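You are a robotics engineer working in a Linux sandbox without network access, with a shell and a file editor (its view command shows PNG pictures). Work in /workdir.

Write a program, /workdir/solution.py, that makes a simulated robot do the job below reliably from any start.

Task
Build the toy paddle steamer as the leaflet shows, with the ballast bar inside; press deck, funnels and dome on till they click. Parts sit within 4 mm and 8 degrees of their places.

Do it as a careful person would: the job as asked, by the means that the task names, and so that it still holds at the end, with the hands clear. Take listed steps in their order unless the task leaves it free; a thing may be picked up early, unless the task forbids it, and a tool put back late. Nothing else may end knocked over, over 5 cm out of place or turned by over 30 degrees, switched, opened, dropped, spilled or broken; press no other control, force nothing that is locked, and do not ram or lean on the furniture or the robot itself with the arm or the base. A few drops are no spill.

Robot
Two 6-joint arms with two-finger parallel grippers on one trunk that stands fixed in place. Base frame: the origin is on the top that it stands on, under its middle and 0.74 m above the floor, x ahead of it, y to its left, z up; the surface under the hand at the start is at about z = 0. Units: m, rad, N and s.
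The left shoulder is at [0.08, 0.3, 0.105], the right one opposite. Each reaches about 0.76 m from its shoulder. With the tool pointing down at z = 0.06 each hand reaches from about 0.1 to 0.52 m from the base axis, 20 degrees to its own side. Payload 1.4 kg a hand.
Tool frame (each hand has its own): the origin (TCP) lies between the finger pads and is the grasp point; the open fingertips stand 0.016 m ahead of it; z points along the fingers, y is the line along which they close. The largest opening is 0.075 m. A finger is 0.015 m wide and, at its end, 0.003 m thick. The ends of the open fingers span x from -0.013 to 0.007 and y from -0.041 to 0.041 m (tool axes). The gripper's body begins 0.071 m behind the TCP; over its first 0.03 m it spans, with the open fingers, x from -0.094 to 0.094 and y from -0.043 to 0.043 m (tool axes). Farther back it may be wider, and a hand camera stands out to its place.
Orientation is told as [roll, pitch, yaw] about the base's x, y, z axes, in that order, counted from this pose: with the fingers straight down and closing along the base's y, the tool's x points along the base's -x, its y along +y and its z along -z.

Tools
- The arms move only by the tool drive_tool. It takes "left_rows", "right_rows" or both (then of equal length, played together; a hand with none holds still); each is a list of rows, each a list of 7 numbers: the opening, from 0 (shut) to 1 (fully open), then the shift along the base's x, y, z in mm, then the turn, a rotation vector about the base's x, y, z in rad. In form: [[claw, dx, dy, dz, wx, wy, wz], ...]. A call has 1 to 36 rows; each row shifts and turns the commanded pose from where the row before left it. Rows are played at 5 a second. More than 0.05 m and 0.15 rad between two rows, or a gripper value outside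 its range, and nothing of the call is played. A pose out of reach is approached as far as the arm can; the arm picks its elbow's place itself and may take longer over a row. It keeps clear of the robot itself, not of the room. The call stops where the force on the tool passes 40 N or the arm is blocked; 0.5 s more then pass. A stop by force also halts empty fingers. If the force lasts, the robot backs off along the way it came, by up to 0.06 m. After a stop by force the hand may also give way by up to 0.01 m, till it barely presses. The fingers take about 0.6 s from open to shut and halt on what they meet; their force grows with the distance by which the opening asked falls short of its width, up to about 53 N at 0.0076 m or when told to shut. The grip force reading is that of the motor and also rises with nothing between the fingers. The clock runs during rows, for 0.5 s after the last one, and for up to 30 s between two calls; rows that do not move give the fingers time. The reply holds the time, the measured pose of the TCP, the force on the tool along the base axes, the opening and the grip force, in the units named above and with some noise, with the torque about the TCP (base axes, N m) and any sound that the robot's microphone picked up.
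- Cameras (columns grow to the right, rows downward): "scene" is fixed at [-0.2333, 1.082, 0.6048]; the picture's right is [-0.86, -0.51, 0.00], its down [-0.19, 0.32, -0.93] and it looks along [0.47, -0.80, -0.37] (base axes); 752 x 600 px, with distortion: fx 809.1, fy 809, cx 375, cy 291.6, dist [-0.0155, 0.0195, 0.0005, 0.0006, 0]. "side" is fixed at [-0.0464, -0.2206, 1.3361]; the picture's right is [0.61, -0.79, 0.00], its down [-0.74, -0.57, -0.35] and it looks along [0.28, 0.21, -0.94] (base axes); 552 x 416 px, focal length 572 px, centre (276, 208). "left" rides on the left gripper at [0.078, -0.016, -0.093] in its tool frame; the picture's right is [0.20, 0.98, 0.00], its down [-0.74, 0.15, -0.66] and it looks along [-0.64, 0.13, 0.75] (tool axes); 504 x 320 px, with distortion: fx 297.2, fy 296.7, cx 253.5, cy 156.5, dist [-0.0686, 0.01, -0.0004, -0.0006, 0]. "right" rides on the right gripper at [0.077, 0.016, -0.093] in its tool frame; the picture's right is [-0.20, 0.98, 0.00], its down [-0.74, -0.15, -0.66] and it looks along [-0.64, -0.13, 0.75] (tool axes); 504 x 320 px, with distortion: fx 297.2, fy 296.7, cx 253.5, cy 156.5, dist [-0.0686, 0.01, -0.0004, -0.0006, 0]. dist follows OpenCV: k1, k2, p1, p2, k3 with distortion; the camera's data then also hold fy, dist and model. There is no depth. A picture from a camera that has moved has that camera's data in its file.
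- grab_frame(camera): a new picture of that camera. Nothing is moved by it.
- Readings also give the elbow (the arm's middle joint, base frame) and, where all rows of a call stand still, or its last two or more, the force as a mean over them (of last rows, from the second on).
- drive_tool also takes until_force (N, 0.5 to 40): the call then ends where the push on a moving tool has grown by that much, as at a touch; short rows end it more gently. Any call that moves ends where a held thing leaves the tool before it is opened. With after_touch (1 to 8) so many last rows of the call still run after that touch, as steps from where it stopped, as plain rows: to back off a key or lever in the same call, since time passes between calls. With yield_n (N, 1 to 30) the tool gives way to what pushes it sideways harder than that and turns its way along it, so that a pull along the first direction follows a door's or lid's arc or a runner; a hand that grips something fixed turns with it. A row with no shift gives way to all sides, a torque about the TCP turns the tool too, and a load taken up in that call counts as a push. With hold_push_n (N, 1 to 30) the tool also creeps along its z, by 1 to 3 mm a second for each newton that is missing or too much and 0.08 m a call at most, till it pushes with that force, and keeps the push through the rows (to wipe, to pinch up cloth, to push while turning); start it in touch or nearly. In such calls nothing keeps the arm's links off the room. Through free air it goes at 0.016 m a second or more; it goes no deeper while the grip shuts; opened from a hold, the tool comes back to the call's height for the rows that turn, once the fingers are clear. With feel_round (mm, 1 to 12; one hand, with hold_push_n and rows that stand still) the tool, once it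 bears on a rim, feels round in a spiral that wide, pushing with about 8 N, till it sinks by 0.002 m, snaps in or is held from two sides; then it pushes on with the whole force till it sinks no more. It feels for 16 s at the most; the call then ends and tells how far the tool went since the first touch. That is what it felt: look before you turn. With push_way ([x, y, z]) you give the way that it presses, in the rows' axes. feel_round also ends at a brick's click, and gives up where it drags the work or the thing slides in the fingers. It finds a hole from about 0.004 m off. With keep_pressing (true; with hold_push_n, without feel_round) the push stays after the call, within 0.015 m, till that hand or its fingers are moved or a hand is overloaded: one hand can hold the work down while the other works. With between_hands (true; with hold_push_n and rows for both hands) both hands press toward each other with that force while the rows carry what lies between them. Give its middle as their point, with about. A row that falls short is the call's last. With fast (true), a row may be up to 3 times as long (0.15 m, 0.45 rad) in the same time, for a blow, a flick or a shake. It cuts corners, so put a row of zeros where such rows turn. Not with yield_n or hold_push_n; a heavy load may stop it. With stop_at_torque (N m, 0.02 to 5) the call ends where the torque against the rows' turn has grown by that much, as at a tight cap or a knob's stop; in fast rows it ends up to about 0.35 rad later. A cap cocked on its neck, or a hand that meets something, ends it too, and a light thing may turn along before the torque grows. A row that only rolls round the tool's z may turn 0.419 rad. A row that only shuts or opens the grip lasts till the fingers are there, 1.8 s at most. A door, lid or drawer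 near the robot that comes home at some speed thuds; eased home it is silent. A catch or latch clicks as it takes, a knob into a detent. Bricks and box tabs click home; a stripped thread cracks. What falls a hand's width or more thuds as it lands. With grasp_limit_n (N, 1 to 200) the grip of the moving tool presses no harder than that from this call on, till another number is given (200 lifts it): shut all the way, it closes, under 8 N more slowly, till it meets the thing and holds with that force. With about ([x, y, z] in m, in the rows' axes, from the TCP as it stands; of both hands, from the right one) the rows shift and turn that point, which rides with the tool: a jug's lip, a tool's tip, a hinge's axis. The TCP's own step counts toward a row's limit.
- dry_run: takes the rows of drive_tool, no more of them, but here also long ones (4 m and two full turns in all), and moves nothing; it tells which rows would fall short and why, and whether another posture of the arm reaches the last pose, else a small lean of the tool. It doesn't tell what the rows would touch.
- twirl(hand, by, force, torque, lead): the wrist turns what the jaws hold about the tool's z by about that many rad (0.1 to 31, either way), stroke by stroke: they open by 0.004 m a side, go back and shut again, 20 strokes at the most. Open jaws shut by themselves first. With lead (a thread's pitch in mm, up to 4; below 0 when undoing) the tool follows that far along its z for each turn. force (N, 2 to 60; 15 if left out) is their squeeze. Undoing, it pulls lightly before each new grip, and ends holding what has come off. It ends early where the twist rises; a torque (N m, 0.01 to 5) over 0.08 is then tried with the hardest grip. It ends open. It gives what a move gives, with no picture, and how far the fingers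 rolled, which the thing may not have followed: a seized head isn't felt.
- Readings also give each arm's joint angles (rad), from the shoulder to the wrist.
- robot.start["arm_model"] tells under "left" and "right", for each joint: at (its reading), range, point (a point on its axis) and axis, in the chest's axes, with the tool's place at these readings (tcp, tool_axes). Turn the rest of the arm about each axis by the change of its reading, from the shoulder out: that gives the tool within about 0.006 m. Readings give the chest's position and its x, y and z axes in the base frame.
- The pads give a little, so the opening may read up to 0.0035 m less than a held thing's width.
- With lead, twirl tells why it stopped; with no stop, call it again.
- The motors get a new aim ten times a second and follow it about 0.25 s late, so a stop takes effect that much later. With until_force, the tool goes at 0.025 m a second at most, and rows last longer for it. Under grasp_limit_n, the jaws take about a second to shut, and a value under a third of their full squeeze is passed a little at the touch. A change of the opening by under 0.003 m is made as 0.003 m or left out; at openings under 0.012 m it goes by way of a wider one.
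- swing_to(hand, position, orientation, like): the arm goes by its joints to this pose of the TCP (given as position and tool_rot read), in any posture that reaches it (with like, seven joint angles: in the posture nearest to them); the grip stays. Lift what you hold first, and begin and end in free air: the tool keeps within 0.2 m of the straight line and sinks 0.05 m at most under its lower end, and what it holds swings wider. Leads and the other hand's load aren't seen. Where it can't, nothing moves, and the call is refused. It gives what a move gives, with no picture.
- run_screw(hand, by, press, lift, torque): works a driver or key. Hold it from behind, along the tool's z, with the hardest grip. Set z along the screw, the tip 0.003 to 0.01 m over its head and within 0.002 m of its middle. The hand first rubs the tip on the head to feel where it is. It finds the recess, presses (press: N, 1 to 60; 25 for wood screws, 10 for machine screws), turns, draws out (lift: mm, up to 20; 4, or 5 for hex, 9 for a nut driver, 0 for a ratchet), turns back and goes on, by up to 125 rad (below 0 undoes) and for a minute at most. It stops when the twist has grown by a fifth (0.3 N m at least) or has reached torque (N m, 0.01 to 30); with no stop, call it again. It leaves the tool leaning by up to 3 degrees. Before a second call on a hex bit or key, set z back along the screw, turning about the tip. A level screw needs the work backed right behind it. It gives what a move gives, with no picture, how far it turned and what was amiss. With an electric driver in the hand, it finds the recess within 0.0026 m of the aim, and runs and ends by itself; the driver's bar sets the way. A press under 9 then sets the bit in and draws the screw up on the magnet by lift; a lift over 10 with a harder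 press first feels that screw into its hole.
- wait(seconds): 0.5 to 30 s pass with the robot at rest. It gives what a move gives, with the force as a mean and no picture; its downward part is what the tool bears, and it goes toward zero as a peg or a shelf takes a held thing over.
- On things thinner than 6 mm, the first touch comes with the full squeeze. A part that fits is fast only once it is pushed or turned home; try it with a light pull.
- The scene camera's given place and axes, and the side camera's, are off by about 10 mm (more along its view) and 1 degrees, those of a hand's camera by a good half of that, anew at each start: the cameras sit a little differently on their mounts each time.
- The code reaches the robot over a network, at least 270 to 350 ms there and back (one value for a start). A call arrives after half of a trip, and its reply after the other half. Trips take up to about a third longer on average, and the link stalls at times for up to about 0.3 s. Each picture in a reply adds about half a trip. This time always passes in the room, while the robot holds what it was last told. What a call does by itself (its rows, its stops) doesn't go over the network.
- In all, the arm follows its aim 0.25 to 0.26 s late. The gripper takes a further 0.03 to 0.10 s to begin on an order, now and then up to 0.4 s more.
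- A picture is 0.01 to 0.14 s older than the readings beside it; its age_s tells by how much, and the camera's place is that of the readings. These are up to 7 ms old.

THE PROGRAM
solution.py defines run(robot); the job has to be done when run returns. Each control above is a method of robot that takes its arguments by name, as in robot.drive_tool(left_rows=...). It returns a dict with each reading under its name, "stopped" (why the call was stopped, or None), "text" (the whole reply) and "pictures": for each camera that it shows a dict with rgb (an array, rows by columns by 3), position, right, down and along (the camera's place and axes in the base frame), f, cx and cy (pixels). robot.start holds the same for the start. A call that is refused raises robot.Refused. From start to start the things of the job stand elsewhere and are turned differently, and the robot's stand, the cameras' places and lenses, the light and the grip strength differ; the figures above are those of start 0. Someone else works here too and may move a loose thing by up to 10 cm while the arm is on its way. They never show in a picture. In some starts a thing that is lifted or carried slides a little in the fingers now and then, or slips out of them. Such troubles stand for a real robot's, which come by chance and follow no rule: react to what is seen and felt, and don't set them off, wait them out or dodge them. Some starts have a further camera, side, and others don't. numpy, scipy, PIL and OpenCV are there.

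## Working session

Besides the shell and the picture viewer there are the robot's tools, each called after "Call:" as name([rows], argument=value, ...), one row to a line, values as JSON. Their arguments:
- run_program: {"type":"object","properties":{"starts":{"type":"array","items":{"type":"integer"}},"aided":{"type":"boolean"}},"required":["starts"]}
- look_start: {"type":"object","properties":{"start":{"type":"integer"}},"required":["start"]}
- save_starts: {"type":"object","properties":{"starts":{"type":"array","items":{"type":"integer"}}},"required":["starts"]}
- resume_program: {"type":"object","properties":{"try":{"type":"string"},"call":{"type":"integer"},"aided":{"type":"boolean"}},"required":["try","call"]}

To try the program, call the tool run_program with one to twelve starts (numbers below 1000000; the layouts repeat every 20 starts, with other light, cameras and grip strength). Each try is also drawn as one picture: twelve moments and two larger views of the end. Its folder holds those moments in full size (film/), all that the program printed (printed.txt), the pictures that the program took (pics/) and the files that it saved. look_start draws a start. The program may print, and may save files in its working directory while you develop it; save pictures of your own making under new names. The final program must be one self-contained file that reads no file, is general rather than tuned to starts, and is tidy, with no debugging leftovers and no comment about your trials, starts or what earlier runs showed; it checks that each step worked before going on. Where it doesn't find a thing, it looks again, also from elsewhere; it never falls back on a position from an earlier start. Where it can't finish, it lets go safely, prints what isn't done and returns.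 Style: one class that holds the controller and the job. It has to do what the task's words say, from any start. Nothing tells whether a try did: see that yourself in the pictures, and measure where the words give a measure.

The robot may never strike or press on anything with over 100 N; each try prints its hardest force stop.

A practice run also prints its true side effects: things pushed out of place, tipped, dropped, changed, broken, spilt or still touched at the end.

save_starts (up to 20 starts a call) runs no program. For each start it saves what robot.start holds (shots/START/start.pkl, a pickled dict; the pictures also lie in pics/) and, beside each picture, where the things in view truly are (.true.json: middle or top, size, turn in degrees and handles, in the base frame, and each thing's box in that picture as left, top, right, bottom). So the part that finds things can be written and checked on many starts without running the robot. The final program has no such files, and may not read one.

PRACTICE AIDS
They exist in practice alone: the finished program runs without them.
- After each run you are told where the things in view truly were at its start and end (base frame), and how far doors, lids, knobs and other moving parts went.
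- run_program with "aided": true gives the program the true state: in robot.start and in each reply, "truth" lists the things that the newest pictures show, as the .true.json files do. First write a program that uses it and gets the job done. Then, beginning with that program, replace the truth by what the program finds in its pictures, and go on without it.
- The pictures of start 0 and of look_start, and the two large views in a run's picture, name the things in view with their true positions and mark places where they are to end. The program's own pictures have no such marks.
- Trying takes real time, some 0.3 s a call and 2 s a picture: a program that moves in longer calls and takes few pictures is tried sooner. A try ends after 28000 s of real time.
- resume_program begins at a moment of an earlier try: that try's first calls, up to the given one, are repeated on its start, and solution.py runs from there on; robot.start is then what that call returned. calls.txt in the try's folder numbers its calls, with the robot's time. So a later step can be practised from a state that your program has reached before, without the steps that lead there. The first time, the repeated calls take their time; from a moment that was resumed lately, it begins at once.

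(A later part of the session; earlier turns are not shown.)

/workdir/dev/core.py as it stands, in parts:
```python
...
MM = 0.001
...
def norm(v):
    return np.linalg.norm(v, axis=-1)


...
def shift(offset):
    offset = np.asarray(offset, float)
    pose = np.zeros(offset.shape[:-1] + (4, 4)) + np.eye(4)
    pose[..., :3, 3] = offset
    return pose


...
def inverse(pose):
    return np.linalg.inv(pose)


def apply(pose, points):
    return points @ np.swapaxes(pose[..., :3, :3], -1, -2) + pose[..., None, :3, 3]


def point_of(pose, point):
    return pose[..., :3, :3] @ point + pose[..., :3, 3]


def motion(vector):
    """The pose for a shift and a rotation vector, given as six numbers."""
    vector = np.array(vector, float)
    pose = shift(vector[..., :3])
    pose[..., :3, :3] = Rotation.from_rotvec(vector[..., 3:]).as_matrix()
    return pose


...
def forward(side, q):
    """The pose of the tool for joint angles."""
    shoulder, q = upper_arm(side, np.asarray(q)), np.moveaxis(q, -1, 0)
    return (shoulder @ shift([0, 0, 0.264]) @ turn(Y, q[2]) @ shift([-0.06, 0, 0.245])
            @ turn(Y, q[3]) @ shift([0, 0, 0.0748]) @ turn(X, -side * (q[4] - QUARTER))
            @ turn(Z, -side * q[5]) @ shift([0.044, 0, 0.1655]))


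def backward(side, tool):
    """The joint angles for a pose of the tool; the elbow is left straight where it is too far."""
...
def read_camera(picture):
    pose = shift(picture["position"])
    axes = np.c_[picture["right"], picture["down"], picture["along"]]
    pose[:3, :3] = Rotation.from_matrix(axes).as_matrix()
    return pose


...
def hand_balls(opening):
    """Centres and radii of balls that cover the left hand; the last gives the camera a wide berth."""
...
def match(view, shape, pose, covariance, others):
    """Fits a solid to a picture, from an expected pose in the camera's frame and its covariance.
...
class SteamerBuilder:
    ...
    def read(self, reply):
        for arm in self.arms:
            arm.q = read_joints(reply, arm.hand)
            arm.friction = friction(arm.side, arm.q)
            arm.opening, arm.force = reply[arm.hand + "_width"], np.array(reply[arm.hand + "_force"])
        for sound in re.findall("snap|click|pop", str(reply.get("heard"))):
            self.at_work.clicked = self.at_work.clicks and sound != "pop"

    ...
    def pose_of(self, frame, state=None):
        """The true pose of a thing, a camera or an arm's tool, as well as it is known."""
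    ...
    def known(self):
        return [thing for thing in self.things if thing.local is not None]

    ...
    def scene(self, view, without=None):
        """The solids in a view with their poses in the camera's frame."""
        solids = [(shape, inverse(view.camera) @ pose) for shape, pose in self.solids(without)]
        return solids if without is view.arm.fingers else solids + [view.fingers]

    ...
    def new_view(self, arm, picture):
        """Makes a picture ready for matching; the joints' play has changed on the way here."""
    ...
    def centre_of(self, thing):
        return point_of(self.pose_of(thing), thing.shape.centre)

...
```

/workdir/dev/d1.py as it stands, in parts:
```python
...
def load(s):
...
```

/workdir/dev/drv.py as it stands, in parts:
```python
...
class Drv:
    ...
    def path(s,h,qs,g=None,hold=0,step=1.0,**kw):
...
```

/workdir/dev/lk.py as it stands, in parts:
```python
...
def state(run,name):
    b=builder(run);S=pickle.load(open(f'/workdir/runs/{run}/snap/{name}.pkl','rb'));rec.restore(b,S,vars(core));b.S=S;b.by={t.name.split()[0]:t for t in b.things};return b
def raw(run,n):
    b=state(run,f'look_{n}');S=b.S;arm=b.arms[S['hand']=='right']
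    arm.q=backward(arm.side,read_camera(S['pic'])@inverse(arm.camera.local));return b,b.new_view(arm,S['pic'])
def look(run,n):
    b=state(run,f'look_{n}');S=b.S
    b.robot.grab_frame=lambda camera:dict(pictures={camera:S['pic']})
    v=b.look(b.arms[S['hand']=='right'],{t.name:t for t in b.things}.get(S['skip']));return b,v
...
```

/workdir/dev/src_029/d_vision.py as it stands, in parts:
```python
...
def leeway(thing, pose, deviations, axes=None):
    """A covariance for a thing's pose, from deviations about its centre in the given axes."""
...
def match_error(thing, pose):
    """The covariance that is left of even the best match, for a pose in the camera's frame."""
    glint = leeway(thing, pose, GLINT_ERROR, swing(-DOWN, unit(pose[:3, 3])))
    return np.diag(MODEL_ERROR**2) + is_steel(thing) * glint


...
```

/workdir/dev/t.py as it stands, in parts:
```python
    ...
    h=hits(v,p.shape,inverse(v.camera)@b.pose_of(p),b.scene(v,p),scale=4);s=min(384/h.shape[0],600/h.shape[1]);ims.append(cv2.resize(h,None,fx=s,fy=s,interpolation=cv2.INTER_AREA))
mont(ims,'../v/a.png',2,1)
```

```bash
cd /workdir/dev; sed -n '105,215p' ../src/a_geo.py
```

```text
# ---------------------------------------------------------------------------------------------
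# The arms
# ---------------------------------------------------------------------------------------------

SIDES = {"left": 1, "right": -1}
JOINT_LOW = np.array([-2.583, -1.535, 0.035, -1.535, 0.035, -2.059])
JOINT_HIGH = np.array([3.019, 2.059, 3.054, 1.535, 3.106, 2.059])
STIFFNESS = np.array([80, 80, 80, 10, 10, 10.0])              # N m / rad
FRICTION = np.array([7.5, 1, 16.5, 13.3, 11.6, 13]) * 0.001   # rad by which a joint trails its command
DRAG = np.array([0, 4.6, 0.3, 0.3, 0.6, 0])                   # friction from the arm's weight, as N on the tool
SAG = np.array([0, 0.85, 0.55, 0.1, 0.1, 0])                  # weight that is not made up for, as N on the tool
PULSE_GAIN = np.array([1.6, 0.9, 0.9, 1.75, 1.75, 1.75])      # a short pull for each rad that it is to turn
OVERSHOOT = np.array([12, 0, 25, -20, 0, 0]) * 0.001          # how far a command may lie beyond its goal
SHOULDER, WIGGLE = np.eye(6)[1], 0.025 * np.eye(6)[5]
JOINT_SETS = [3, 4, 5], [1, 3, 4, 5], [0, 1, 3, 4, 5], [0, 1, 2, 3, 4, 5]     # the deftest first
PARKED = np.array([-0.6, -0.2, 1.5, 1.35, 1.57, 0.0])
LOOKOUTS = np.array([[-0.13, -0.13, 1.63, 1.48, 2.2, -1.85], [0.92, -0.34, 1.89, 1.43, 2.42, -1.81],
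                     [0.14, -0.42, 1.94, 1.15, 0.84, 1.73], [-0.39, -0.37, 1.84, 1.3, 0.93, 1.95],
                     [-0.66, -0.09, 1.57, 1.39, 0.93, 1.77]])
FULL_OPENING = 0.075
FINGERS_DOWN = turn(Y, HALF)
PAD = np.array([-0.5, 0, 7.5]) * MM                       # the middle of the pads in the tool frame
TIP = np.array([-0.5, 0, 14.3]) * MM


def upper_arm(side, q):
    """The frame in the shoulder whose z axis runs along the upper arm."""
    return (shift([0.06, 0.3 * side, 0.105]) @ turn(Z, -side * q[..., 0]) @ shift([0.02, 0, 0])
            @ turn(Y, q[..., 1]))


def forward(side, q):
    """The pose of the tool for joint angles."""
    shoulder, q = upper_arm(side, np.asarray(q)), np.moveaxis(q, -1, 0)
    return (shoulder @ shift([0, 0, 0.264]) @ turn(Y, q[2]) @ shift([-0.06, 0, 0.245])
            @ turn(Y, q[3]) @ shift([0, 0, 0.0748]) @ turn(X, -side * (q[4] - QUARTER))
            @ turn(Z, -side * q[5]) @ shift([0.044, 0, 0.1655]))


def backward(side, tool):
    """The joint angles for a pose of the tool; the elbow is left straight where it is too far."""
    wrist = point_of(tool, [-0.044, 0, -0.1655]) - [0.06, 0.3 * side, 0.105]
    heading = np.arctan2(wrist[..., 1], wrist[..., 0])
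    hand = turn(Z, -heading) @ tool
    pitch = np.arctan2(hand[..., 0, 2], hand[..., 2, 2]) % (2 * np.pi)
    lean = -np.arcsin(np.clip(hand[..., 1, 2], -1, 1))
    roll = np.arctan2(hand[..., 1, 0], hand[..., 1, 1])
    out = norm(wrist[..., :2]) - 0.02 - 0.0748 * np.sin(pitch)
    up = wrist[..., 2] - 0.0748 * np.cos(pitch)
    upper, fore = 0.264, np.hypot(0.245, 0.06)
    bend = np.arccos(np.clip((out**2 + up**2 - upper**2 - fore**2) / (2 * upper * fore), -1, 1))
    shoulder = np.arctan2(out, up) - np.arctan2(fore * np.sin(bend), upper + fore * np.cos(bend))
    elbow = bend + np.arctan2(0.06, 0.245)
    return np.stack([-side * heading, shoulder, elbow, pitch - shoulder - elbow,
                     QUARTER - side * lean, -side * roll], axis=-1)


def joint_room(q):
    """How far the tightest joint is from the end of the range that is put to use."""
    low = np.maximum(JOINT_LOW, [-1.7, -1.0, 0.45, -1.0, 0.5, -9])
    high = np.minimum(JOINT_HIGH, [1.55, 1.7, 2.9, 9, 2.64, 9])
    return np.minimum(q - low, high - q).min(axis=-1)


def body_room(side, q, opening):
    """How much farther the hand is from its own arm and the parked one than the robot lets it come."""
    def off_axis(points, length):
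        return norm(points - np.clip(points[..., 2:], 0, length) * [0, 0, 1])

    centres, radii = [values[:-1] for values in hand_balls(opening)]
    placed, rooms = apply(forward(side, q), centres * [1, side, 1]), []
    for whose, angles, margin in [(side, q, 0.012), (-side, PARKED, 0.035)]:
        foot, arm = placed - [0.06, 0.3 * whose, 0], apply(inverse(upper_arm(whose, angles)), placed)
        rooms += [distances - radius - margin for distances, radius in
                  [(off_axis(foot, 0.06), 0.06), (norm(arm), 0.042), (off_axis(arm, 0.264), 0.03)]]
    return (np.min(rooms, axis=0) - radii).min(axis=-1)


def tool_jacobian(side, q):
    """How the tool centre point moves with each joint (3 x 6)."""
    places = forward(side, q[..., None, :] + 1e-5 * np.eye(7, 6, -1))[..., :3, 3]
    return np.swapaxes(places[..., 1:, :] - places[..., :1, :], -1, -2) / 1e-5


def push_lead(side, q, force):
    """How far the joints are to be commanded ahead for the tool to push down with that force."""
    return -force * tool_jacobian(side, q)[..., 2, :] / STIFFNESS


def friction(side, q):
    return FRICTION + np.abs(push_lead(side, q, DRAG))


def posture(side, tool):
    """Joint angles for a pose; where the wrist cannot turn so far, the position comes first."""
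    q = backward(side, tool)
    for _ in range(6):
        q = q.clip(JOINT_LOW + 0.025, JOINT_HIGH - 0.025)
        miss = tool[:3, 3] - forward(side, q)[:3, 3]
        if norm(miss) < 0.00005:
            break
        slopes = tool_jacobian(side, q)[:, :3]
        q[:3] += np.linalg.solve(slopes.T @ slopes + 0.0005 * np.eye(3), slopes.T @ miss)
    return q.clip(JOINT_LOW, JOINT_HIGH)


def dipped(side, q, depth):
    """The posture in which the shoulder alone has lowered the tool by that much."""
    return q + SHOULDER * depth / -tool_jacobian(side, q)[2, 1]
```

```bash
cd /workdir/dev; export OMP_NUM_THREADS=1; python - <<'E'
import glob,re,collections
for part,zs in (('ballast bar',23),('deck',68)):
  D=collections.defaultdict(list)
  for f in sorted(glob.glob('/workdir/runs/02[1-9]*/log.txt')):
    L=open(f).read().split('\n')
    for i,l in enumerate(L):
        m=re.match(r' *foot_error %s #\d+ \[(.*?)\] turn .* truth \[(.*?)\] y\S+ t(\d+)'%part,l)
        if m and 'look' in L[i-1]:
            D[(round(float(m[2].split()[2])),min(int(m[3]),180-int(m[3]))>3)].append(float(m[1].split()[2]))
  print(part)
  for k in sorted(D):v=sorted(D[k]);print(k,len(v),v if len(v)<14 else v[:3]+['..']+v[-8:])
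E
S=.6 python lk.py 029_start128 430 433
```

```text
ballast bar
(23, False) 34 [-1.6, -1.4, -1.3, '..', 0.1, 0.2, 0.2, 0.3, 0.6, 0.6, 1.3, 1.6]
(24, False) 30 [-1.8, -1.4, -1.0, '..', 0.6, 0.8, 1.0, 1.3, 1.3, 2.5, 3.3, 3.5]
(25, False) 5 [-0.2, 0.6, 0.7, 3.8, 4.1]
(27, True) 3 [7.2, 7.9, 8.0]
(28, False) 1 [1.0]
(29, True) 2 [6.3, 9.4]
deck
(68, False) 1 [-0.3]
(69, False) 36 [-0.9, -0.2, -0.2, '..', 1.6, 1.6, 1.6, 1.7, 1.8, 1.8, 1.9, 2.0]
(70, False) 19 [-0.1, 0.3, 0.4, '..', 2.1, 2.5, 2.5, 2.6, 2.6, 2.6, 2.7, 3.6]
(71, False) 8 [4.1, 4.1, 4.2, 4.7, 4.9, 5.0, 5.0, 5.5]
(71, True) 1 [6.8]
(75, True) 1 [8.1]
(76, False) 1 [9.9]
(77, True) 1 [12.7]
430 hull:0.94/1/258 !deck:0.35/2/16 !roof:0.00/0/12 funnel:0.80/2/119 funnel:0.78/1/38
433 hull:0.91/0/182 deck:0.89/0/7 cabin:0.91/1/58 funnel:0.80/4/142 funnel:0.70/2/36
```

View /workdir/v/a.png

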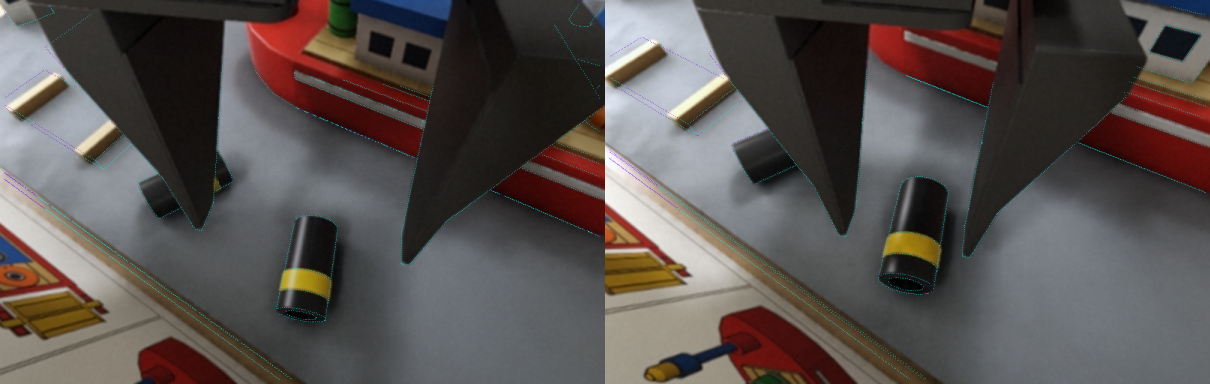

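```bash
cd /workdir/dev; export OMP_NUM_THREADS=1; cat cl.py; python cl.py 029_start128 428 441; sed -n '/^def hand_balls/,/^def /p' ../src/b_parts.py;  sed -n '368,440p' ../runs/029_start128/log.txt | grep "plan\|EXC\|mount" | cut -c1-150; grep "^4[34][0-9] " ../runs/029_start128/calls.txt | head -3 | cut -c1-200
```

```text
"""cl.py run lo hi : calls with joints"""
import pickle,numpy as np,sys
np.set_printoptions(precision=3,suppress=True,linewidth=200)
C=pickle.load(open(f'../runs/{sys.argv[1]}/calls.pkl','rb'))
for n,name,kw,r in C:
    if int(sys.argv[2])<=n<=int(sys.argv[3]) and 'left_position' in r:
        h='left' if 'left_rows' in kw or kw.get('hand')=='left' else 'right';R=np.array(kw.get(h+'_rows',[[0]*7]))
        print(n,name[:5],h[0],len(R),R[:,1:4].sum(axis=0).round(1),(np.array(r[h+'_position'])*1000).round(1),np.delete(r[h+'_joint angles'],2),r[h+'_force'],r[h+'_moment'],r[h+'_width'])
429 drive l 30 [ 159.3 -478.6 -173.8] [423.4 -33.5  74.7] [ 0.874  0.784  0.974  1.311  1.712 -1.883] [4.4, -5.8, 2.0] [-0.02, 0.13, 0.06] 0.0745
431 drive l 4 [  8.7   1.4 -15.7] [427.3 -31.9  69.3] [ 0.867  0.803  0.962  1.309  1.714 -1.873] [-7.7, 6.7, -2.7] [0.0, 0.12, -0.04] 0.0435
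432 drive l 14 [ -3.4   5.  -44.6] [429.7 -30.   49.7] [ 0.853  0.796  1.047  1.223  1.693 -1.883] [1.7, -3.7, 10.3] [0.19, 0.96, 0.22] 0.0435
434 drive l 7 [ 4.1 -1.9  3.4] [429.7 -30.2  49.6] [ 0.855  0.798  1.044  1.225  1.695 -1.883] [-5.6, 6.4, 7.3] [-0.1, 0.91, 0.04] 0.0435
435 drive l 7 [ 1.1 -0.1 -1.8] [429.1 -30.7  49.5] [ 0.857  0.801  1.038  1.23   1.696 -1.881] [-4.4, 3.5, 8.9] [-0.08, 0.9, 0.04] 0.0435
436 drive l 7 [ 0.6  0.7 -1.8] [429.4 -29.9  48.9] [ 0.857  0.81   1.025  1.244  1.7   -1.88 ] [-7.5, 6.4, 8.2] [-0.08, 0.99, 0.0] 0.0435
437 drive l 7 [ 0.9  0.1 -1.9] [429.4 -29.4  48.3] [ 0.857  0.82   1.009  1.26   1.703 -1.876] [-6.7, 7.0, 9.4] [-0.11, 1.17, -0.08] 0.0436
438 drive l 6 [ 1.   0.1 -1.9] [429.5 -28.8  48.2] [ 0.859  0.829  0.993  1.274  1.709 -1.873] [-4.4, 4.9, 10.7] [-0.12, 1.21, -0.16] 0.0436
439 drive l 6 [ 0.   0.1 -0.4] [429.3 -28.1  48.1] [ 0.859  0.834  0.986  1.283  1.714 -1.862] [-6.7, 7.6, 9.1] [-0.13, 1.24, -0.14] 0.0436
440 drive l 6 [ 0.5 -1.2 -0.1] [429.5 -27.3  47.6] [ 0.859  0.845  0.969  1.299  1.716 -1.864] [-6.4, 5.3, 9.1] [-0.15, 1.17, 0.04] 0.0436
441 drive l 6 [ 0.1 -0.2 -0.1] [429.  -27.7  47. ] [ 0.86   0.857  0.948  1.318  1.716 -1.864] [-6.7, 6.8, 9.1] [-0.16, 1.2, -0.01] 0.0436
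> mount rear funnel #465 t=975
 plan rear funnel #474x2 left cost 8.36 w22 tilt 15 stop (array([366. , 228.1,  20. ]), np.float64(0.0)) [3s]
> mount rear funnel #494 t=1041
 plan rear funnel #501 left cost 2.31 w22 tilt 40 stop None
430 891.2 s grab_frame
431 893.3 s drive_tool
432 897.0 s drive_tool
```

```bash
cd /workdir/dev; export OMP_NUM_THREADS=1; grep -n -B1 -A26 "def hand_balls" ../src/*.py | cut -d- -f3- | cut -c1-150; cat > t1.py <<'E'
from lk import *
b,v=look('029_start128',433);arm=b.arms[0];T=b.pose_of(arm);print(T)
c,r=hand_balls(.0435);P=apply(T,c)
for t in b.known():
    if t is b.board:continue
    pts=apply(b.pose_of(t),t.shape.points);d,i=cKDTree(pts).query(P);k=(d-r).argmin()
    if (d-r)[k]<.04:print(t.name,'%.1f'%((d-r)[k]*1e3),'ball',c[k]*1e3,r[k]*1e3,'pt in tool',apply(inverse(T),pts[i[k]][None])*1e3)
for s,p in b.fixtures:
    pts=apply(b.pose_of(b.board)@p,s.points);d,i=cKDTree(pts).query(P);k=(d-r).argmin();print('fix %.1f'%((d-r)[k]*1e3),c[k]*1e3)
D=b.pose_of(b.by['deck']);print('pins',apply(inverse(T)@D,np.array([[-34,0,61.2],[6,0,61.2]])*MM)*1e3, apply(D,np.array([[-34,0,61.2],[6,0,61.2]])*MM)*1e3)
print('stud',apply(inverse(T)@b.pose_of(b.by['roof']),np.array([[36,0,21]])*MM)*1e3)
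E
python t1.py; ls ../runs/029_start128/pics | sed -n '150,153p'
```

```text
@lru_cache(maxsize=64)
../src/a_geo.py:283:def hand_balls(opening):
    """Centres and radii of balls that cover the left hand; the last gives the camera a wide berth."""
    balls = []
    for z, thickness, margin, count in [(12.2, 2.7, 0, 4), (8.5, 3.4, 0, 4), (4, 4.2, 0, 5),
                                        (-2, 5.3, 0, 5), (-9, 6.6, 0.5, 5), (-18, 9.4, 1, 5),
                                        (-30, 14.4, 1.5, 5), (-45, 20.6, 2, 4), (-62, 27, 2, 4)]:
        radius = thickness / 2
        rear = -6.8 - 0.89 * (13.5 - z)
        for x in np.linspace(rear + radius, 5.9 - radius, count):
            y = opening / 2 / MM + radius + margin
            balls += [(x, side * y, z, radius + margin) for side in (1, -1)]
    balls += [(-78, side * (opening / 2 / MM + 14), -62, 14) for side in (1, -1)]
    balls += [(x, y, -88, 24) for x in (-76, -44, -12) for y in (-25, 0, 25)]
    balls += [(-44, 0, -125, 42), (-44, 0, -195, 65), (35, 0, -115, 20), (78, -16, -93, 15), (78, 0, -100, 36)]
    balls = np.array(balls) * MM
    return balls[:, :3], balls[:, 3]


[[ 0.91  0.38  0.15  0.43]
 [ 0.38 -0.92  0.04 -0.03]
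 [ 0.16  0.02 -0.99  0.05]
 [ 0.    0.    0.    1.  ]]
hull 36.2 ball [-78.   -35.75 -62.  ] 14.0 pt in tool [[-91.58 -38.95 -13.77]]
deck 25.4 ball [-78.   -35.75 -62.  ] 14.0 pt in tool [[-107.24  -61.47  -68.08]]
cabin 12.8 ball [-78.   -35.75 -62.  ] 14.0 pt in tool [[-97.84 -42.95 -45.56]]
roof 5.8 ball [-78.   -35.75 -62.  ] 14.0 pt in tool [[-94.2  -42.28 -52.62]]
rear funnel 13.2 ball [ -6.61 -23.1   12.2 ] 1.35 pt in tool [[ -8.35 -11.2   20.4 ]]
front funnel 39.0 ball [-30.14  27.45 -18.  ] 5.7 pt in tool [[-54.43  50.12  11.95]]
fix 22.3 [  78.    0. -100.]
fix 199.7 [-60.5  -37.25 -62.  ]
fix 99.3 [-48.56  34.05 -45.  ]
pins [[ -95.44 -100.32  -68.53]
 [-110.42  -63.26  -70.13]] [[292.78  23.07  98.35]
 [293.04 -16.93  98.3 ]]
stud [[-124.13  -31.31  -71.29]]
297_right.png
300_right.json
300_right.png
307_right.json
```

```bash
cd /workdir/dev; export OMP_NUM_THREADS=1; python cl.py 029_start130 633 643; python cl.py 029_start126 494 498; cat > t1.py <<'E'
from lk import *
np.set_printoptions(precision=3,suppress=True)
for run,n in (('029_start130',636),('029_start130',638),('029_start130',641),('029_start130',660),('029_start126',496)):
    b=state(run,'look_%d'%n);arm=b.arms[b.S['hand']=='right'];q0=arm.q.copy()
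    b,v=raw(run,n);print(n,'before',q0,'pic',arm.q,'cmd',arm.command,'moved',(forward(arm.side,arm.q)-forward(arm.side,q0))[:3,3]*1e3,b.S['pic'].get('age_s'))
E
python t1.py
```

```text
633 drive r 10 [ 1.6  0.8 34.5] [ 316.3 -166.9   64.2] [ 0.476 -0.134  2.21   0.642  1.499 -0.258] [0.3, 1.0, -4.2] [0.09, -0.03, 0.0] 0.0314
634 drive r 21 [ 10.1 296.1  83.8] [340.3 138.5 165. ] [ 0.995  0.909  0.36   1.403  1.41  -0.555] [5.3, 4.8, 4.0] [-0.01, 0.07, -0.06] 0.0314
635 swing r 1 [0 0 0] [341.2 137.9 164.6] [ 0.993  0.909  0.358  1.405  1.41  -0.557] [-1.5, -3.5, -2.7] [0.2, -0.17, -0.06] 0.0314
637 drive r 11 [-53.9   9.7  20.3] [278.2 140.1 169.1] [ 1.108  0.625  0.855  1.173  1.452 -0.45 ] [6.7, 9.7, 4.8] [-0.04, 0.04, 0.12] 0.0314
639 drive r 12 [113.2 -20.5 -29.3] [387.  112.1 153.6] [ 0.888  0.918  0.389  1.379  1.375 -0.653] [-5.1, -6.0, -2.0] [-0.1, -0.01, -0.12] 0.0314
640 swing r 1 [0 0 0] [389.2 115.9 160.1] [ 0.89   0.929  0.351  1.379  1.375 -0.653] [-4.2, -4.9, -2.3] [-0.02, -0.04, -0.12] 0.0314
642 drive l 3 [ 9.6  6.6 -4.9] [278.  448.6 253.3] [-0.599 -0.187  1.492  1.354  1.571 -0.003] [1.0, -2.2, 1.1] [-0.07, 0.01, 0.04] 0.0749
643 drive r 2 [0. 0. 0.] [389.6 116.1 159. ] [ 0.89   0.932  0.347  1.379  1.375 -0.653] [-5.2, -5.0, -2.6] [-0.01, -0.06, -0.14] 0.0314
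495 drive l 22 [ 105.5 -513.9 -187.7] [379.  -59.8  54.2] [ 0.723  0.915  0.808  1.279  1.059 -0.609] [11.3, -7.1, 2.1] [0.12, 0.06, 0.07] 0.064
497 drive l 22 [-104.9  513.   187.3] [274.3 447.6 254.7] [-0.602 -0.208  1.504  1.351  1.573  0.   ] [4.7, 1.6, 4.7] [-0.09, 0.05, -0.09] 0.064
498 drive r 3 [ 6.7  1.6 -7.2] [ 275.3 -448.2  253.8] [-0.602 -0.202  1.504  1.351  1.571 -0.003] [-3.0, 0.2, -4.4] [-0.01, -0.03, 0.08] 0.075
636 before [ 0.993  0.911  0.356  1.406  1.41  -0.557] pic [ 0.994  0.903  0.371  1.398  1.411 -0.555] cmd [ 0.998  0.94   0.302  1.49   1.398 -0.566] moved [-0.193 -0.063  0.172] 0.044
638 before [ 1.109  0.625  0.856  1.173  1.452 -0.45 ] pic [ 1.109  0.624  0.858  1.171  1.452 -0.449] cmd [ 1.115  0.589  0.878  1.151  1.465 -0.436] moved [ 0.238 -0.071 -0.045] 0.037
641 before [ 0.89   0.93   0.347  1.381  1.375 -0.653] pic [ 0.89   0.921  0.371  1.368  1.376 -0.653] cmd [ 0.889  1.001  0.241  1.431  1.362 -0.664] moved [ 0.155 -0.017 -1.194] 0.031
660 before [ 0.994  0.899  0.352  1.408  1.41  -0.557] pic [ 0.994  0.905  0.339  1.412  1.411 -0.555] cmd [ 0.994  0.944  0.295  1.524  1.397 -0.568] moved [0.483 0.623 0.148] 0.046
496 before [ 0.722  0.914  0.809  1.278  1.06  -0.609] pic [ 0.723  0.912  0.811  1.275  1.062 -0.609] cmd [ 0.723  0.872  0.832  1.256  1.047 -0.619] moved [ 0.279 -0.056  0.08 ] 0.04
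```

```bash
cd /workdir/dev; export OMP_NUM_THREADS=1; grep -n "look left" ../runs/029_start126/log.txt | awk -F'#' '{split($2,a," "); if (a[1]>330 && a[1]<560) print}' | cut -c1-170; S=.6 python lk.py 029_start126 496 029_start130 641
```

```text
323:  look left #371 cabin:0.99/2/155
326:  look left #374 cabin:0.98/5/213
333:  look left #381 !cabin:0.61/51/203 | inhand [-0.  0.  0.] [ 0. -0.  0.] off [-271.4   76.4  -24.4] 9
341:   look left cabin #391 
342:   look left cabin #394 
347:  look left #397 hull:0.55/3/112 wheel:0.76/2/33 cabin:0.99/2/176
350:  look left #400 hull:0.66/1/33 wheel:0.81/1/24 cabin:0.98/5/269
356:  look left #407 hull:0.95/0/150 cabin:0.76/0/229 | inhand [-0.2  0.   0.1] [ 3.8 -2.   1.1] off [-0.3 -1.8 63.5] 8
358:  look left #413 hull:0.92/0/106 deck:0.65/2/31 cabin:0.79/0/236 | inhand [-0.3  0.   0.1] [ 3.9 -3.   3.2] off [-0.1  1.2 54.1] 8
360:  look left #416 hull:0.98/0/103 deck:0.90/1/12 cabin:0.81/0/228 | inhand [-0.2  0.1  0.1] [ 1.2 -2.6  1.4] off [-0.   0.6 54. ] 9
362:  look left #419 hull:0.95/0/89 deck:0.99/0/9 cabin:0.78/0/228 | inhand [-0.3  0.   0.2] [ 4.6 -2.5  2.9] off [-0.2 -0.3 56.3] 10
364:  look left #423 hull:0.99/0/104 deck:0.83/1/13 cabin:0.84/0/243 | inhand [-0.3  0.   0.1] [ 3.4 -2.8  1.7] off [ 0.8  0.1 44.7] 23
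367:  look left #427 hull:0.89/2/140 deck:0.83/3/100 !barrel:0.19/0/11 cabin:0.84/1/195 funnel:0.87/0/20 | inhand [-0.4  0.   0.2] [ 5.4 -5.   0.7] off [ 1.6 -0.   2.1] 2
372:  look left #431 hull:0.73/1/196 deck:0.84/1/83 !barrel:0.39/2/24 cabin:0.77/0/128
373:  look left #435 hull:0.88/4/449 wheel:0.73/0/39 deck:0.53/2/90 lifebu:0.74/0/31 barrel:0.81/2/67 cabin:0.90/5/260
420:  look left #496 !hull:0.02/2/299 !deck:0.02/6/166 !cabin:0.11/5/179 !roof:0.15/6/291 !funnel:0.04/0/146
431:  look left #511 hull:0.78/3/426 wheel:0.75/0/56 deck:0.76/0/65 lifebu:0.65/0/35 cabin:0.84/2/104 roof:0.92/1/143
433:  look left #519 hull:0.67/2/266 wheel:0.84/0/72 deck:0.62/0/66 lifebu:0.77/0/34 cabin:0.49/1/41 roof:0.74/0/100 funnel:0.61/1/55
496 !hull:0.02/2/299 !deck:0.02/6/166 !cabin:0.11/5/179 !roof:0.15/6/291 !funnel:0.04/0/146
641 !hull:0.08/21/84 !deck:0.02/0/21 !roof:0.10/2/121 !funnel:0.14/0/60 !funnel:0.08/2/129 wheelh:0.80/1/185
```

View /workdir/v/a.png

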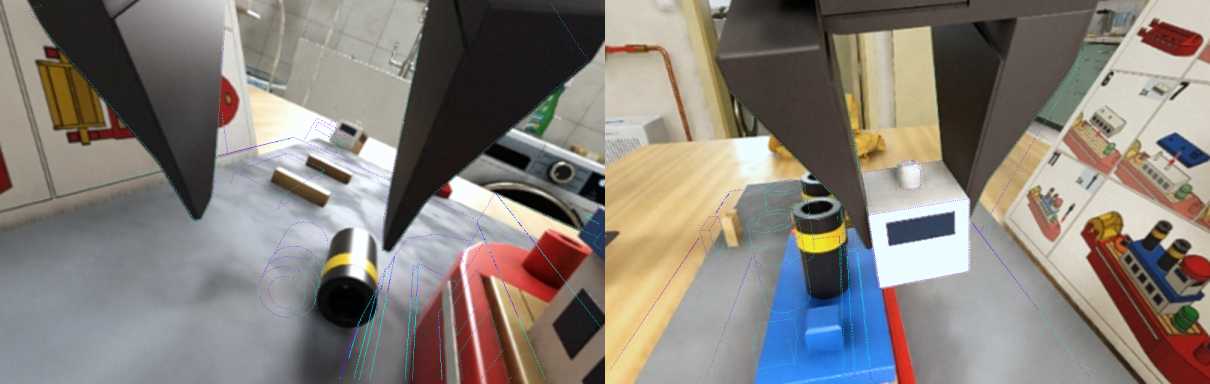

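```bash
cd /workdir/dev; export OMP_NUM_THREADS=1; cat > t1.py <<'E'
from lk import *
import re
np.set_printoptions(precision=1,suppress=True)
for s in (123,124,125,126,127,128,129,130,131,132,133,141):
    run='029_start%d'%s
    n=max(int(re.findall(r'(\d+)\.pkl',f)[0]) for f in glob.glob(f'/workdir/runs/{run}/snap/look_*.pkl'))
    b=state(run,'look_%d'%n)
    for a in b.arms:print(s,a.hand[0],(motion(b.state[a.slot])@[.06,.3*a.side,.105,1]-[.06,.3*a.side,.105,1])[:3]*1e3,b.state[a.slot][3:]*1e3,b.state[a.offset]*1e3)
E
python t1.py; ls; ls ../*.md ../dev/*.md 2>/dev/null
```

```text
123 l [-6.5  4.4 -1.4] [  9.5 -12.3   0. ] [ -5.   10.4  -3.9 -25.3 -33.2  34. ]
123 r [-6.9 -2.6 -2.5] [ -2.7 -15.8  -0. ] [ -8.4  12.6  -9.2 -10.1 -34.    9.9]
124 l [ 9.3  0.9 -2.8] [  7.3 -16.1   0. ] [ -6.7   5.9  16.1  23.6 -21.3  -3.7]
124 r [-4.4 -3.  -0.9] [-5.7 -8.8  0. ] [  8.3   7.1  -6.2 -20.   16.6  50.4]
125 l [-0.6 -0.1 -1.3] [ 4.6 -0.9  0. ] [-1.   1.  -4.1  1.2  7.5 32.9]
125 r [ 6.5 -4.9 -3.1] [ -1.  -16.6  -0. ] [ -3.   12.4   2.3  19.5 -30.9  24.3]
126 l [-34.1   3.9   2. ] [ 5.1 -0.   0. ] [  -4.1   -1.8    3.2 -147.    -7.9   68.2]
126 r [-2.4 -2.3 -3. ] [-4.3 -3.3  0. ] [  0.4  -1.5  -4.6  -2.5 -11.9 -16.8]
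127 l [-1.7  4.8 -4.1] [  5.3 -22.1   0. ] [ -6.9  18.8  -8.4  -0.4 -32.6  40.4]
127 r [-4.7  1.6 -1.4] [ -3.9 -16.5   0. ] [  6.7  12.6   1.6 -21.1  18.9  -2.8]
128 l [-0.  -0.2 -5.1] [  3.2 -18.3  -0. ] [  2.8  12.8  -8.4  11.4   8.9 -11.7]
128 r [-16.9  -3.    0.4] [ -2.6 -10.5   0. ] [  8.4   1.4   6.  -77.9  11.7  29.4]
129 l [ 8.2 -2.7 -4. ] [ 7.9 -5.6 -0. ] [  4.3   0.9   0.4  44.4  28.1 -15.5]
129 r [ 8.8 -3.7 -5. ] [ -3.5 -21.2   0. ] [ 6.8 12.   5.7 27.6 -7.2 23.1]
130 l [18.7 -1.9 -6.1] [ 2.2 -8.6  0. ] [-3.4  4.8  3.  74.3  9.9 12.7]
130 r [25.2 -4.1 -3.8] [-1.9 -3.1 -0. ] [ -3.2   0.4  -1.2  97.1 -26.   -0.3]
131 l [ 2.1 -2.4 -4.5] [  3.5 -19.9   0. ] [ -6.5  17.5  -8.6  29.7   1.4 -41.4]
131 r [ 9.5 -7.8 -2.8] [ -9.  -15.2  -0. ] [ -4.3   7.5   7.7  29.  -46.7  79.5]
132 l [16.3  3.  -4. ] [ 5.6 -6.7  0. ] [ -2.8  -0.    7.8  58.3 -32.5 -17. ]
132 r [-24.1  -1.7   3.9] [-9.1 -9.2  0. ] [   0.9   11.3    5.5 -110.2   -3.2  -13.7]
133 l [ 4.6  2.  -2.7] [ 4.4 -4.   0. ] [ -6.9  -1.1   1.   19.7 -17.9  40.5]
133 r [ 6.3 -2.4 -5. ] [ -5.3 -14.8  -0. ] [ -7.2  13.6  -7.6  34.1 -33.5 -17.9]
141 l [-8.4 -2.5 -3. ] [ 2.2 -7.6 -0. ] [  6.6   3.5  -6.2 -28.5  26.7  -0.5]
141 r [-8.6 -3.   0.6] [ -9.4 -15.9  -0. ] [ -0.6   6.1   8.5 -45.3   2.9  70.3]
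__pycache__
b1.py
b2.py
b3.py
ba.py
ba2.py
baview.py
boot.py
cal0.py
cal1.py
cal2.py
cal3.py
cal4.py
cl.py
core.py
d1.py
d2.py
d3.py
d4.py
d5.py
drops.txt
drv.py
dry23.pkl
e1.py
e2.py
e3.py
e4.py
e5.py
e6.py
e7.py
ed.py
elb.py
er.py
exm.py
fing.pkl
fing0.py
fing1.py
fp.py
fr.py
fr2.py
fr3.py
fr4.py
fr5.py
fr6.py
fr7.py
fr8.py
gt.py
gt21.pkl
gt23.pkl
gt26.pkl
gt27.pkl
gt29.pkl
gt30.pkl
gt31.pkl
gt33.pkl
gt34.pkl
gt37.pkl
h1.py
h2.py
h3.py
h4.py
hu.py
k1.pkl
k1.py
k2.py
k3.py
k4.py
kin.py
kin0.py
lay.py
lay2.py
lg.py
lk.py
m1.py
m2.py
m3.py
m4.py
m5.py
mf.pkl
mf.py
mf0.py
mk.sh
mkr.sh
mm.py
mod0.py
mont.py
mv.py
n1.py
n2.py
n3.py
n4.py
n5.py
n6.py
nj.py
o1.py
o2.py
o3.py
o4.py
o5.py
p1.py
p2.py
pl.py
pm.py
q1.py
q2.py
q3.py
q4.py
q5.py
q6.py
q7.py
q8.py
q9.py
r1.py
r1b.py
r2.py
r3.py
r4.py
r5.py
rb.py
rec.py
sh.sh
show.py
sig.py
src_018
src_021
src_023
src_024
src_025
src_026
src_027
src_029
sv.py
t.py
t1.py
t121.py
t2.py
t3.py
t4.py
t5.py
tail.py
tail_cal.py
tail_drop.py
tail_dry.py
tail_e.py
tail_fr.py
tail_ins.py
tail_np.py
taps.py
tr.py
vis0.py
viz.py
wd.py
wd1.txt
wd2.txt
zm.py
zr.py
```

```bash
cd /workdir/dev; export OMP_NUM_THREADS=1; cat > fx.py <<'E'
import os;os.environ['NORGB']='1'
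from lk import *
import re
np.set_printoptions(precision=2,suppress=True,linewidth=200)
out=[]
for run in sorted(os.path.basename(r) for r in glob.glob('/workdir/runs/02[4-9]*'))[int(sys.argv[1])::2]:
    ns=sorted(int(re.findall(r'(\d+)\.pkl',f)[0]) for f in glob.glob(f'/workdir/runs/{run}/snap/look_*.pkl'))
    if len(ns)<50:continue
    b=state(run,'look_%d'%ns[-1]);final=b.state.copy()
    fx={a.hand:(motion(final[a.slot])@[.06,.3*a.side,.105,1])[0]-.06 for a in b.arms}
    if max(map(abs,fx.values()))<.016:continue
    print(run,fx,flush=True)
    for n in ns[25:]:
        S=pickle.load(open(f'/workdir/runs/{run}/snap/look_{n}.pkl','rb'))
        if abs(fx[S['hand']])<.016:continue
        b=state(run,'look_%d'%n);arm=b.arms[S['hand']=='right']
        arm.q=backward(arm.side,read_camera(S['pic'])@inverse(arm.camera.local))
        if out and out[-1][0]==run and norm(out[-1][4]-arm.q)<.08:continue
        for sl in (arm.slot,arm.offset,arm.backlash,arm.camera.slot):b.state[sl]=final[sl]
        b.state[arm.play]=0;v=b.new_view(arm,S['pic'])
        best=None
        for t in [b.hull,b.by['roof'],b.by['cabin'],b.by['wheelhouse']]:
            if t.local is None or t is arm.load or t.parent in b.arms:continue
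            x=[x for x in S['truth'] or [] if x['name']==rec.TN[t.name]]
            if not x or norm(b.centre_of(t)-x[0]['centre'])>.006:continue
            P=shift(x[0]['centre']-b.centre_of(t))@b.pose_of(t);E=inverse(v.camera)@P
            f=match(v,t.shape,E,leeway(t,P,np.array([15,4,2,6,6,12])*1e-3,np.eye(4))+match_error(t,E),b.scene(v,t))
            if f and f.share>.65 and f.length>70 and (best is None or f.length*f.share>best[0]):
                best=(f.length*f.share,-(point_of(v.camera@f.pose,t.shape.centre)-x[0]['centre']),t.name)
        if best:out.append((run,n,arm.side,fx[arm.hand],arm.q.copy(),best[1],best[0],best[2]))
pickle.dump(out,open('fx%s.pkl'%sys.argv[1],'wb'))
E
timeout 570 python fx.py 0 & timeout 570 python fx.py 1; wait; sed -n '/^def leeway/,/^def match_error/p' ../src/d_vision.py
```

```text
024_start86 {'left': np.float64(-0.032867219001476156), 'right': np.float64(-0.002662066263430865)}
025_start92 {'left': np.float64(0.015657604892717086), 'right': np.float64(-0.024675198551108377)}
024_start88 {'left': np.float64(5.573630272696917e-06), 'right': np.float64(-0.016166246252199527)}
025_start98 {'left': np.float64(0.010531065885309596), 'right': np.float64(0.019708410212106522)}
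024_start90 {'left': np.float64(0.017928787931933393), 'right': np.float64(0.02373847031893378)}
026_start108 {'left': np.float64(0.0002003251658353397), 'right': np.float64(-0.016834686665598744)}
026_start110 {'left': np.float64(0.01803303286022301), 'right': np.float64(0.025107832802834018)}
029_start126 {'left': np.float64(-0.034148563702066585), 'right': np.float64(-0.0023689798908192172)}
029_start128 {'left': np.float64(-1.7488726939400567e-05), 'right': np.float64(-0.016923430316951184)}
029_start130 {'left': np.float64(0.01872926849285328), 'right': np.float64(0.02523638600180725)}
def leeway(thing, pose, deviations, axes=None):
    """A covariance for a thing's pose, from deviations about its centre in the given axes."""
    frame = shift(thing.shape.centre)
    frame[:3, :3] = pose[:3, :3].T if axes is None else pose[:3, :3].T @ axes[:3, :3]
    covariance = spread(frame, deviations)
    if is_round(thing):
        covariance[5] = covariance[:, 5] = 0
    return covariance + 1e-10 * np.eye(6)


def match_error(thing, pose):Traceback (most recent call last):
  File "/workdir/dev/fx.py", line 23, in <module>
    if t.local is None or t is arm.load or t.parent in b.arms:continue
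                                           ^^^^^^^^^^^^^^^^^^
ValueError: The truth value of an array with more than one element is ambiguous. Use a.any() or a.all()
Traceback (most recent call last):
  File "/workdir/dev/fx.py", line 23, in <module>
    if t.local is None or t is arm.load or t.parent in b.arms:continue
                                           ^^^^^^^^^^^^^^^^^^
ValueError: The truth value of an array with more than one element is ambiguous. Use a.any() or a.all()
```

```bash
cd /workdir/dev; export OMP_NUM_THREADS=1; sed -i 's/t.parent in b.arms/hasattr(t.parent,"hand")/' fx.py; timeout 570 python fx.py 0 >/dev/null & timeout 570 python fx.py 1 > /dev/null; wait; cat > fx2.py <<'E'
import pickle,numpy as np
from core import *
np.set_printoptions(precision=2,suppress=True,linewidth=200)
D=pickle.load(open('fx0.pkl','rb'))+pickle.load(open('fx1.pkl','rb'))
D=[d for d in D if abs(d[3])>.02];print(len(D))
R=np.array([d[5][0]/d[3] for d in D]);Q=np.array([d[4] for d in D]);P=np.array([forward(d[2],d[4])[:3,3]*[1,d[2],1] for d in D])
print(np.percentile(R,[1,5,25,50,75,95,99]))
for i in np.argsort(R)[:22]:d=D[i];print(d[0][-3:],d[1],'%.2f'%R[i],Q[i],P[i],d[5]*1e3,d[7][:4])
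for i in np.argsort(R)[-4:]:d=D[i];print(d[0][-3:],d[1],'%.2f'%R[i],Q[i],P[i],d[5]*1e3,d[7][:4])
E
python fx2.py
```

```text
359
[-0.46 -0.16 -0.03  0.01  0.05  0.11  0.15]
t90 571 -0.80 [ 0.88  0.99  0.24  1.43  1.38 -0.66] [ 0.39 -0.11  0.16] [-18.96  -1.17  -1.32] hull
t90 735 -0.56 [ 0.97  0.92  0.31  1.43  1.48 -0.31] [ 0.35 -0.13  0.17] [-13.3    1.23  -1.58] whee
110 849 -0.48 [ 0.98  0.88  0.38  1.4   1.41 -0.55] [ 0.34 -0.13  0.17] [-12.13  -0.46  -1.07] roof
t90 647 -0.47 [ 1.    0.87  0.44  1.41  1.49 -0.3 ] [ 0.33 -0.12  0.16] [-11.08  -0.83  -1.11] whee
110 1099 -0.46 [ 0.99  0.91  0.32  1.41  1.41 -0.55] [ 0.34 -0.14  0.18] [-11.6   -1.8   -1.28] roof
130 802 -0.45 [ 0.99  0.87  0.48  1.38  1.48 -0.31] [ 0.34 -0.12  0.15] [-11.47  -0.63  -1.12] whee
t90 688 -0.32 [ 0.98  0.84  0.56  1.33  1.49 -0.31] [ 0.34 -0.12  0.14] [-7.63  0.4  -0.25] whee
130 762 -0.32 [ 1.    0.83  0.52  1.39  1.4  -0.55] [ 0.33 -0.12  0.16] [-8.06 -1.37 -0.51] whee
110 952 -0.30 [ 0.98  0.83  0.46  1.4   1.4  -0.55] [ 0.34 -0.12  0.17] [-7.6  -3.81 -1.45] hull
t86 765 -0.30 [ 1.03 -0.67  2.48  0.65  1.66  0.76] [0.17 0.09 0.1 ] [ 9.8   1.92 -2.74] hull
126 604 -0.26 [0.38 0.6  1.28 1.48 1.29 1.56] [0.37 0.08 0.09] [ 8.83  2.07 -3.07] hull
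t86 542 -0.26 [ 0.97 -0.72  2.55  0.65  1.6   0.33] [0.17 0.12 0.09] [ 8.42  1.23 -2.36] hull
t86 581 -0.25 [0.38 0.59 1.29 1.48 1.28 1.56] [0.37 0.08 0.09] [ 8.14  2.44 -3.73] hull
130 365 -0.20 [ 0.56  0.72  0.85  1.42  1.59 -1.86] [0.5  0.08 0.13] [-5.06  1.14 -0.58] roof
t90 569 -0.19 [ 1.11  0.62  0.86  1.19  1.45 -0.46] [ 0.27 -0.14  0.17] [-4.52 -2.1  -0.64] hull
t86 584 -0.17 [0.31 0.57 1.45 1.26 1.13 0.84] [0.36 0.1  0.07] [5.64 1.47 0.15] hull
t86 587 -0.17 [0.34 0.61 1.52 1.15 1.14 0.87] [0.36 0.09 0.04] [ 5.52  1.27 -1.  ] hull
126 610 -0.16 [0.34 0.62 1.5  1.16 1.14 0.88] [0.36 0.09 0.04] [5.61 0.88 0.34] hull
t86 232 -0.16 [ 0.93 -0.35  1.88  1.41  2.42 -1.79] [0.31 0.22 0.28] [ 5.13  0.6  -0.51] cabi
110 625 -0.16 [ 0.55  0.71  0.87  1.43  1.59 -1.86] [0.5  0.09 0.13] [-3.9   0.64 -0.3 ] hull
126 607 -0.15 [0.31 0.57 1.44 1.26 1.13 0.84] [0.37 0.1  0.07] [ 5.29  1.16 -0.13] hull
110 411 -0.14 [ 0.92 -0.35  1.89  1.44  2.42 -1.78] [0.31 0.23 0.27] [-3.45  1.16 -0.23] hull
110 925 0.16 [ 1.1   0.68  0.71  1.25  1.45 -0.45] [ 0.29 -0.14  0.19] [ 3.92 -0.62 -0.65] hull
110 851 0.16 [ 1.11  0.67  0.74  1.25  1.46 -0.44] [ 0.28 -0.14  0.18] [ 3.95 -0.56 -0.37] hull
110 671 0.16 [ 0.76  0.56  1.37  1.29  1.41 -0.79] [0.32 0.06 0.06] [3.95 0.24 0.07] hull
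110 759 0.34 [ 1.25  0.24  2.09 -0.57  2.25  0.17] [ 0.31 -0.14  0.16] [ 8.48 -2.23 -0.33] roof
```

```bash
cd /workdir/dev; export OMP_NUM_THREADS=1; cat > fx2.py <<'E'
import pickle,numpy as np,cv2
from core import *
np.set_printoptions(precision=2,suppress=True,linewidth=200)
D=pickle.load(open('fx0.pkl','rb'))+pickle.load(open('fx1.pkl','rb'))
D=[d for d in D if abs(d[3])>.02 and d[6]>90];print(len(D))
R=np.array([d[5][0]/d[3] for d in D]);Q=np.array([d[4] for d in D])
U=np.array([(backward(d[2],shift([-1e-5,0,0])@forward(d[2],d[4]))-d[4])*d[3]/-1e-5 for d in D])
col={86:(0,0,255),126:(0,0,255),90:(255,0,0),110:(255,0,0),130:(255,0,0),92:(0,150,0),132:(0,150,0)}
ims=[]
for name,X in [('l2',norm(U)),('inf',abs(U).max(1)),('q0',Q[:,0]),('q1',Q[:,1]),('q2',Q[:,2]),('q3',Q[:,3]),('q4',Q[:,4]),('q5',Q[:,5]),('pitch',Q[:,1:4].sum(1))]:
    im=np.full((300,450,3),255,np.uint8);X=np.minimum(X,.8) if name in('l2','inf') else X
    cv2.line(im,(0,80),(450,80),(0,0,0))
    for x,r,d in zip(X,R,D):cv2.circle(im,(int(10+430*(x-X.min())/np.ptp(X)),int(80-250*r)),2,col[int(d[0][9:])],-1)
    cv2.putText(im,'%s %.2f..%.2f'%(name,X.min(),X.max()),(5,290),0,.6,(0,0,0));ims.append(im)
cv2.imwrite('../v/a.png',np.vstack([np.hstack(ims[i:i+3]) for i in (0,3,6)]))
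E
python fx2.py
```

```text
321
```

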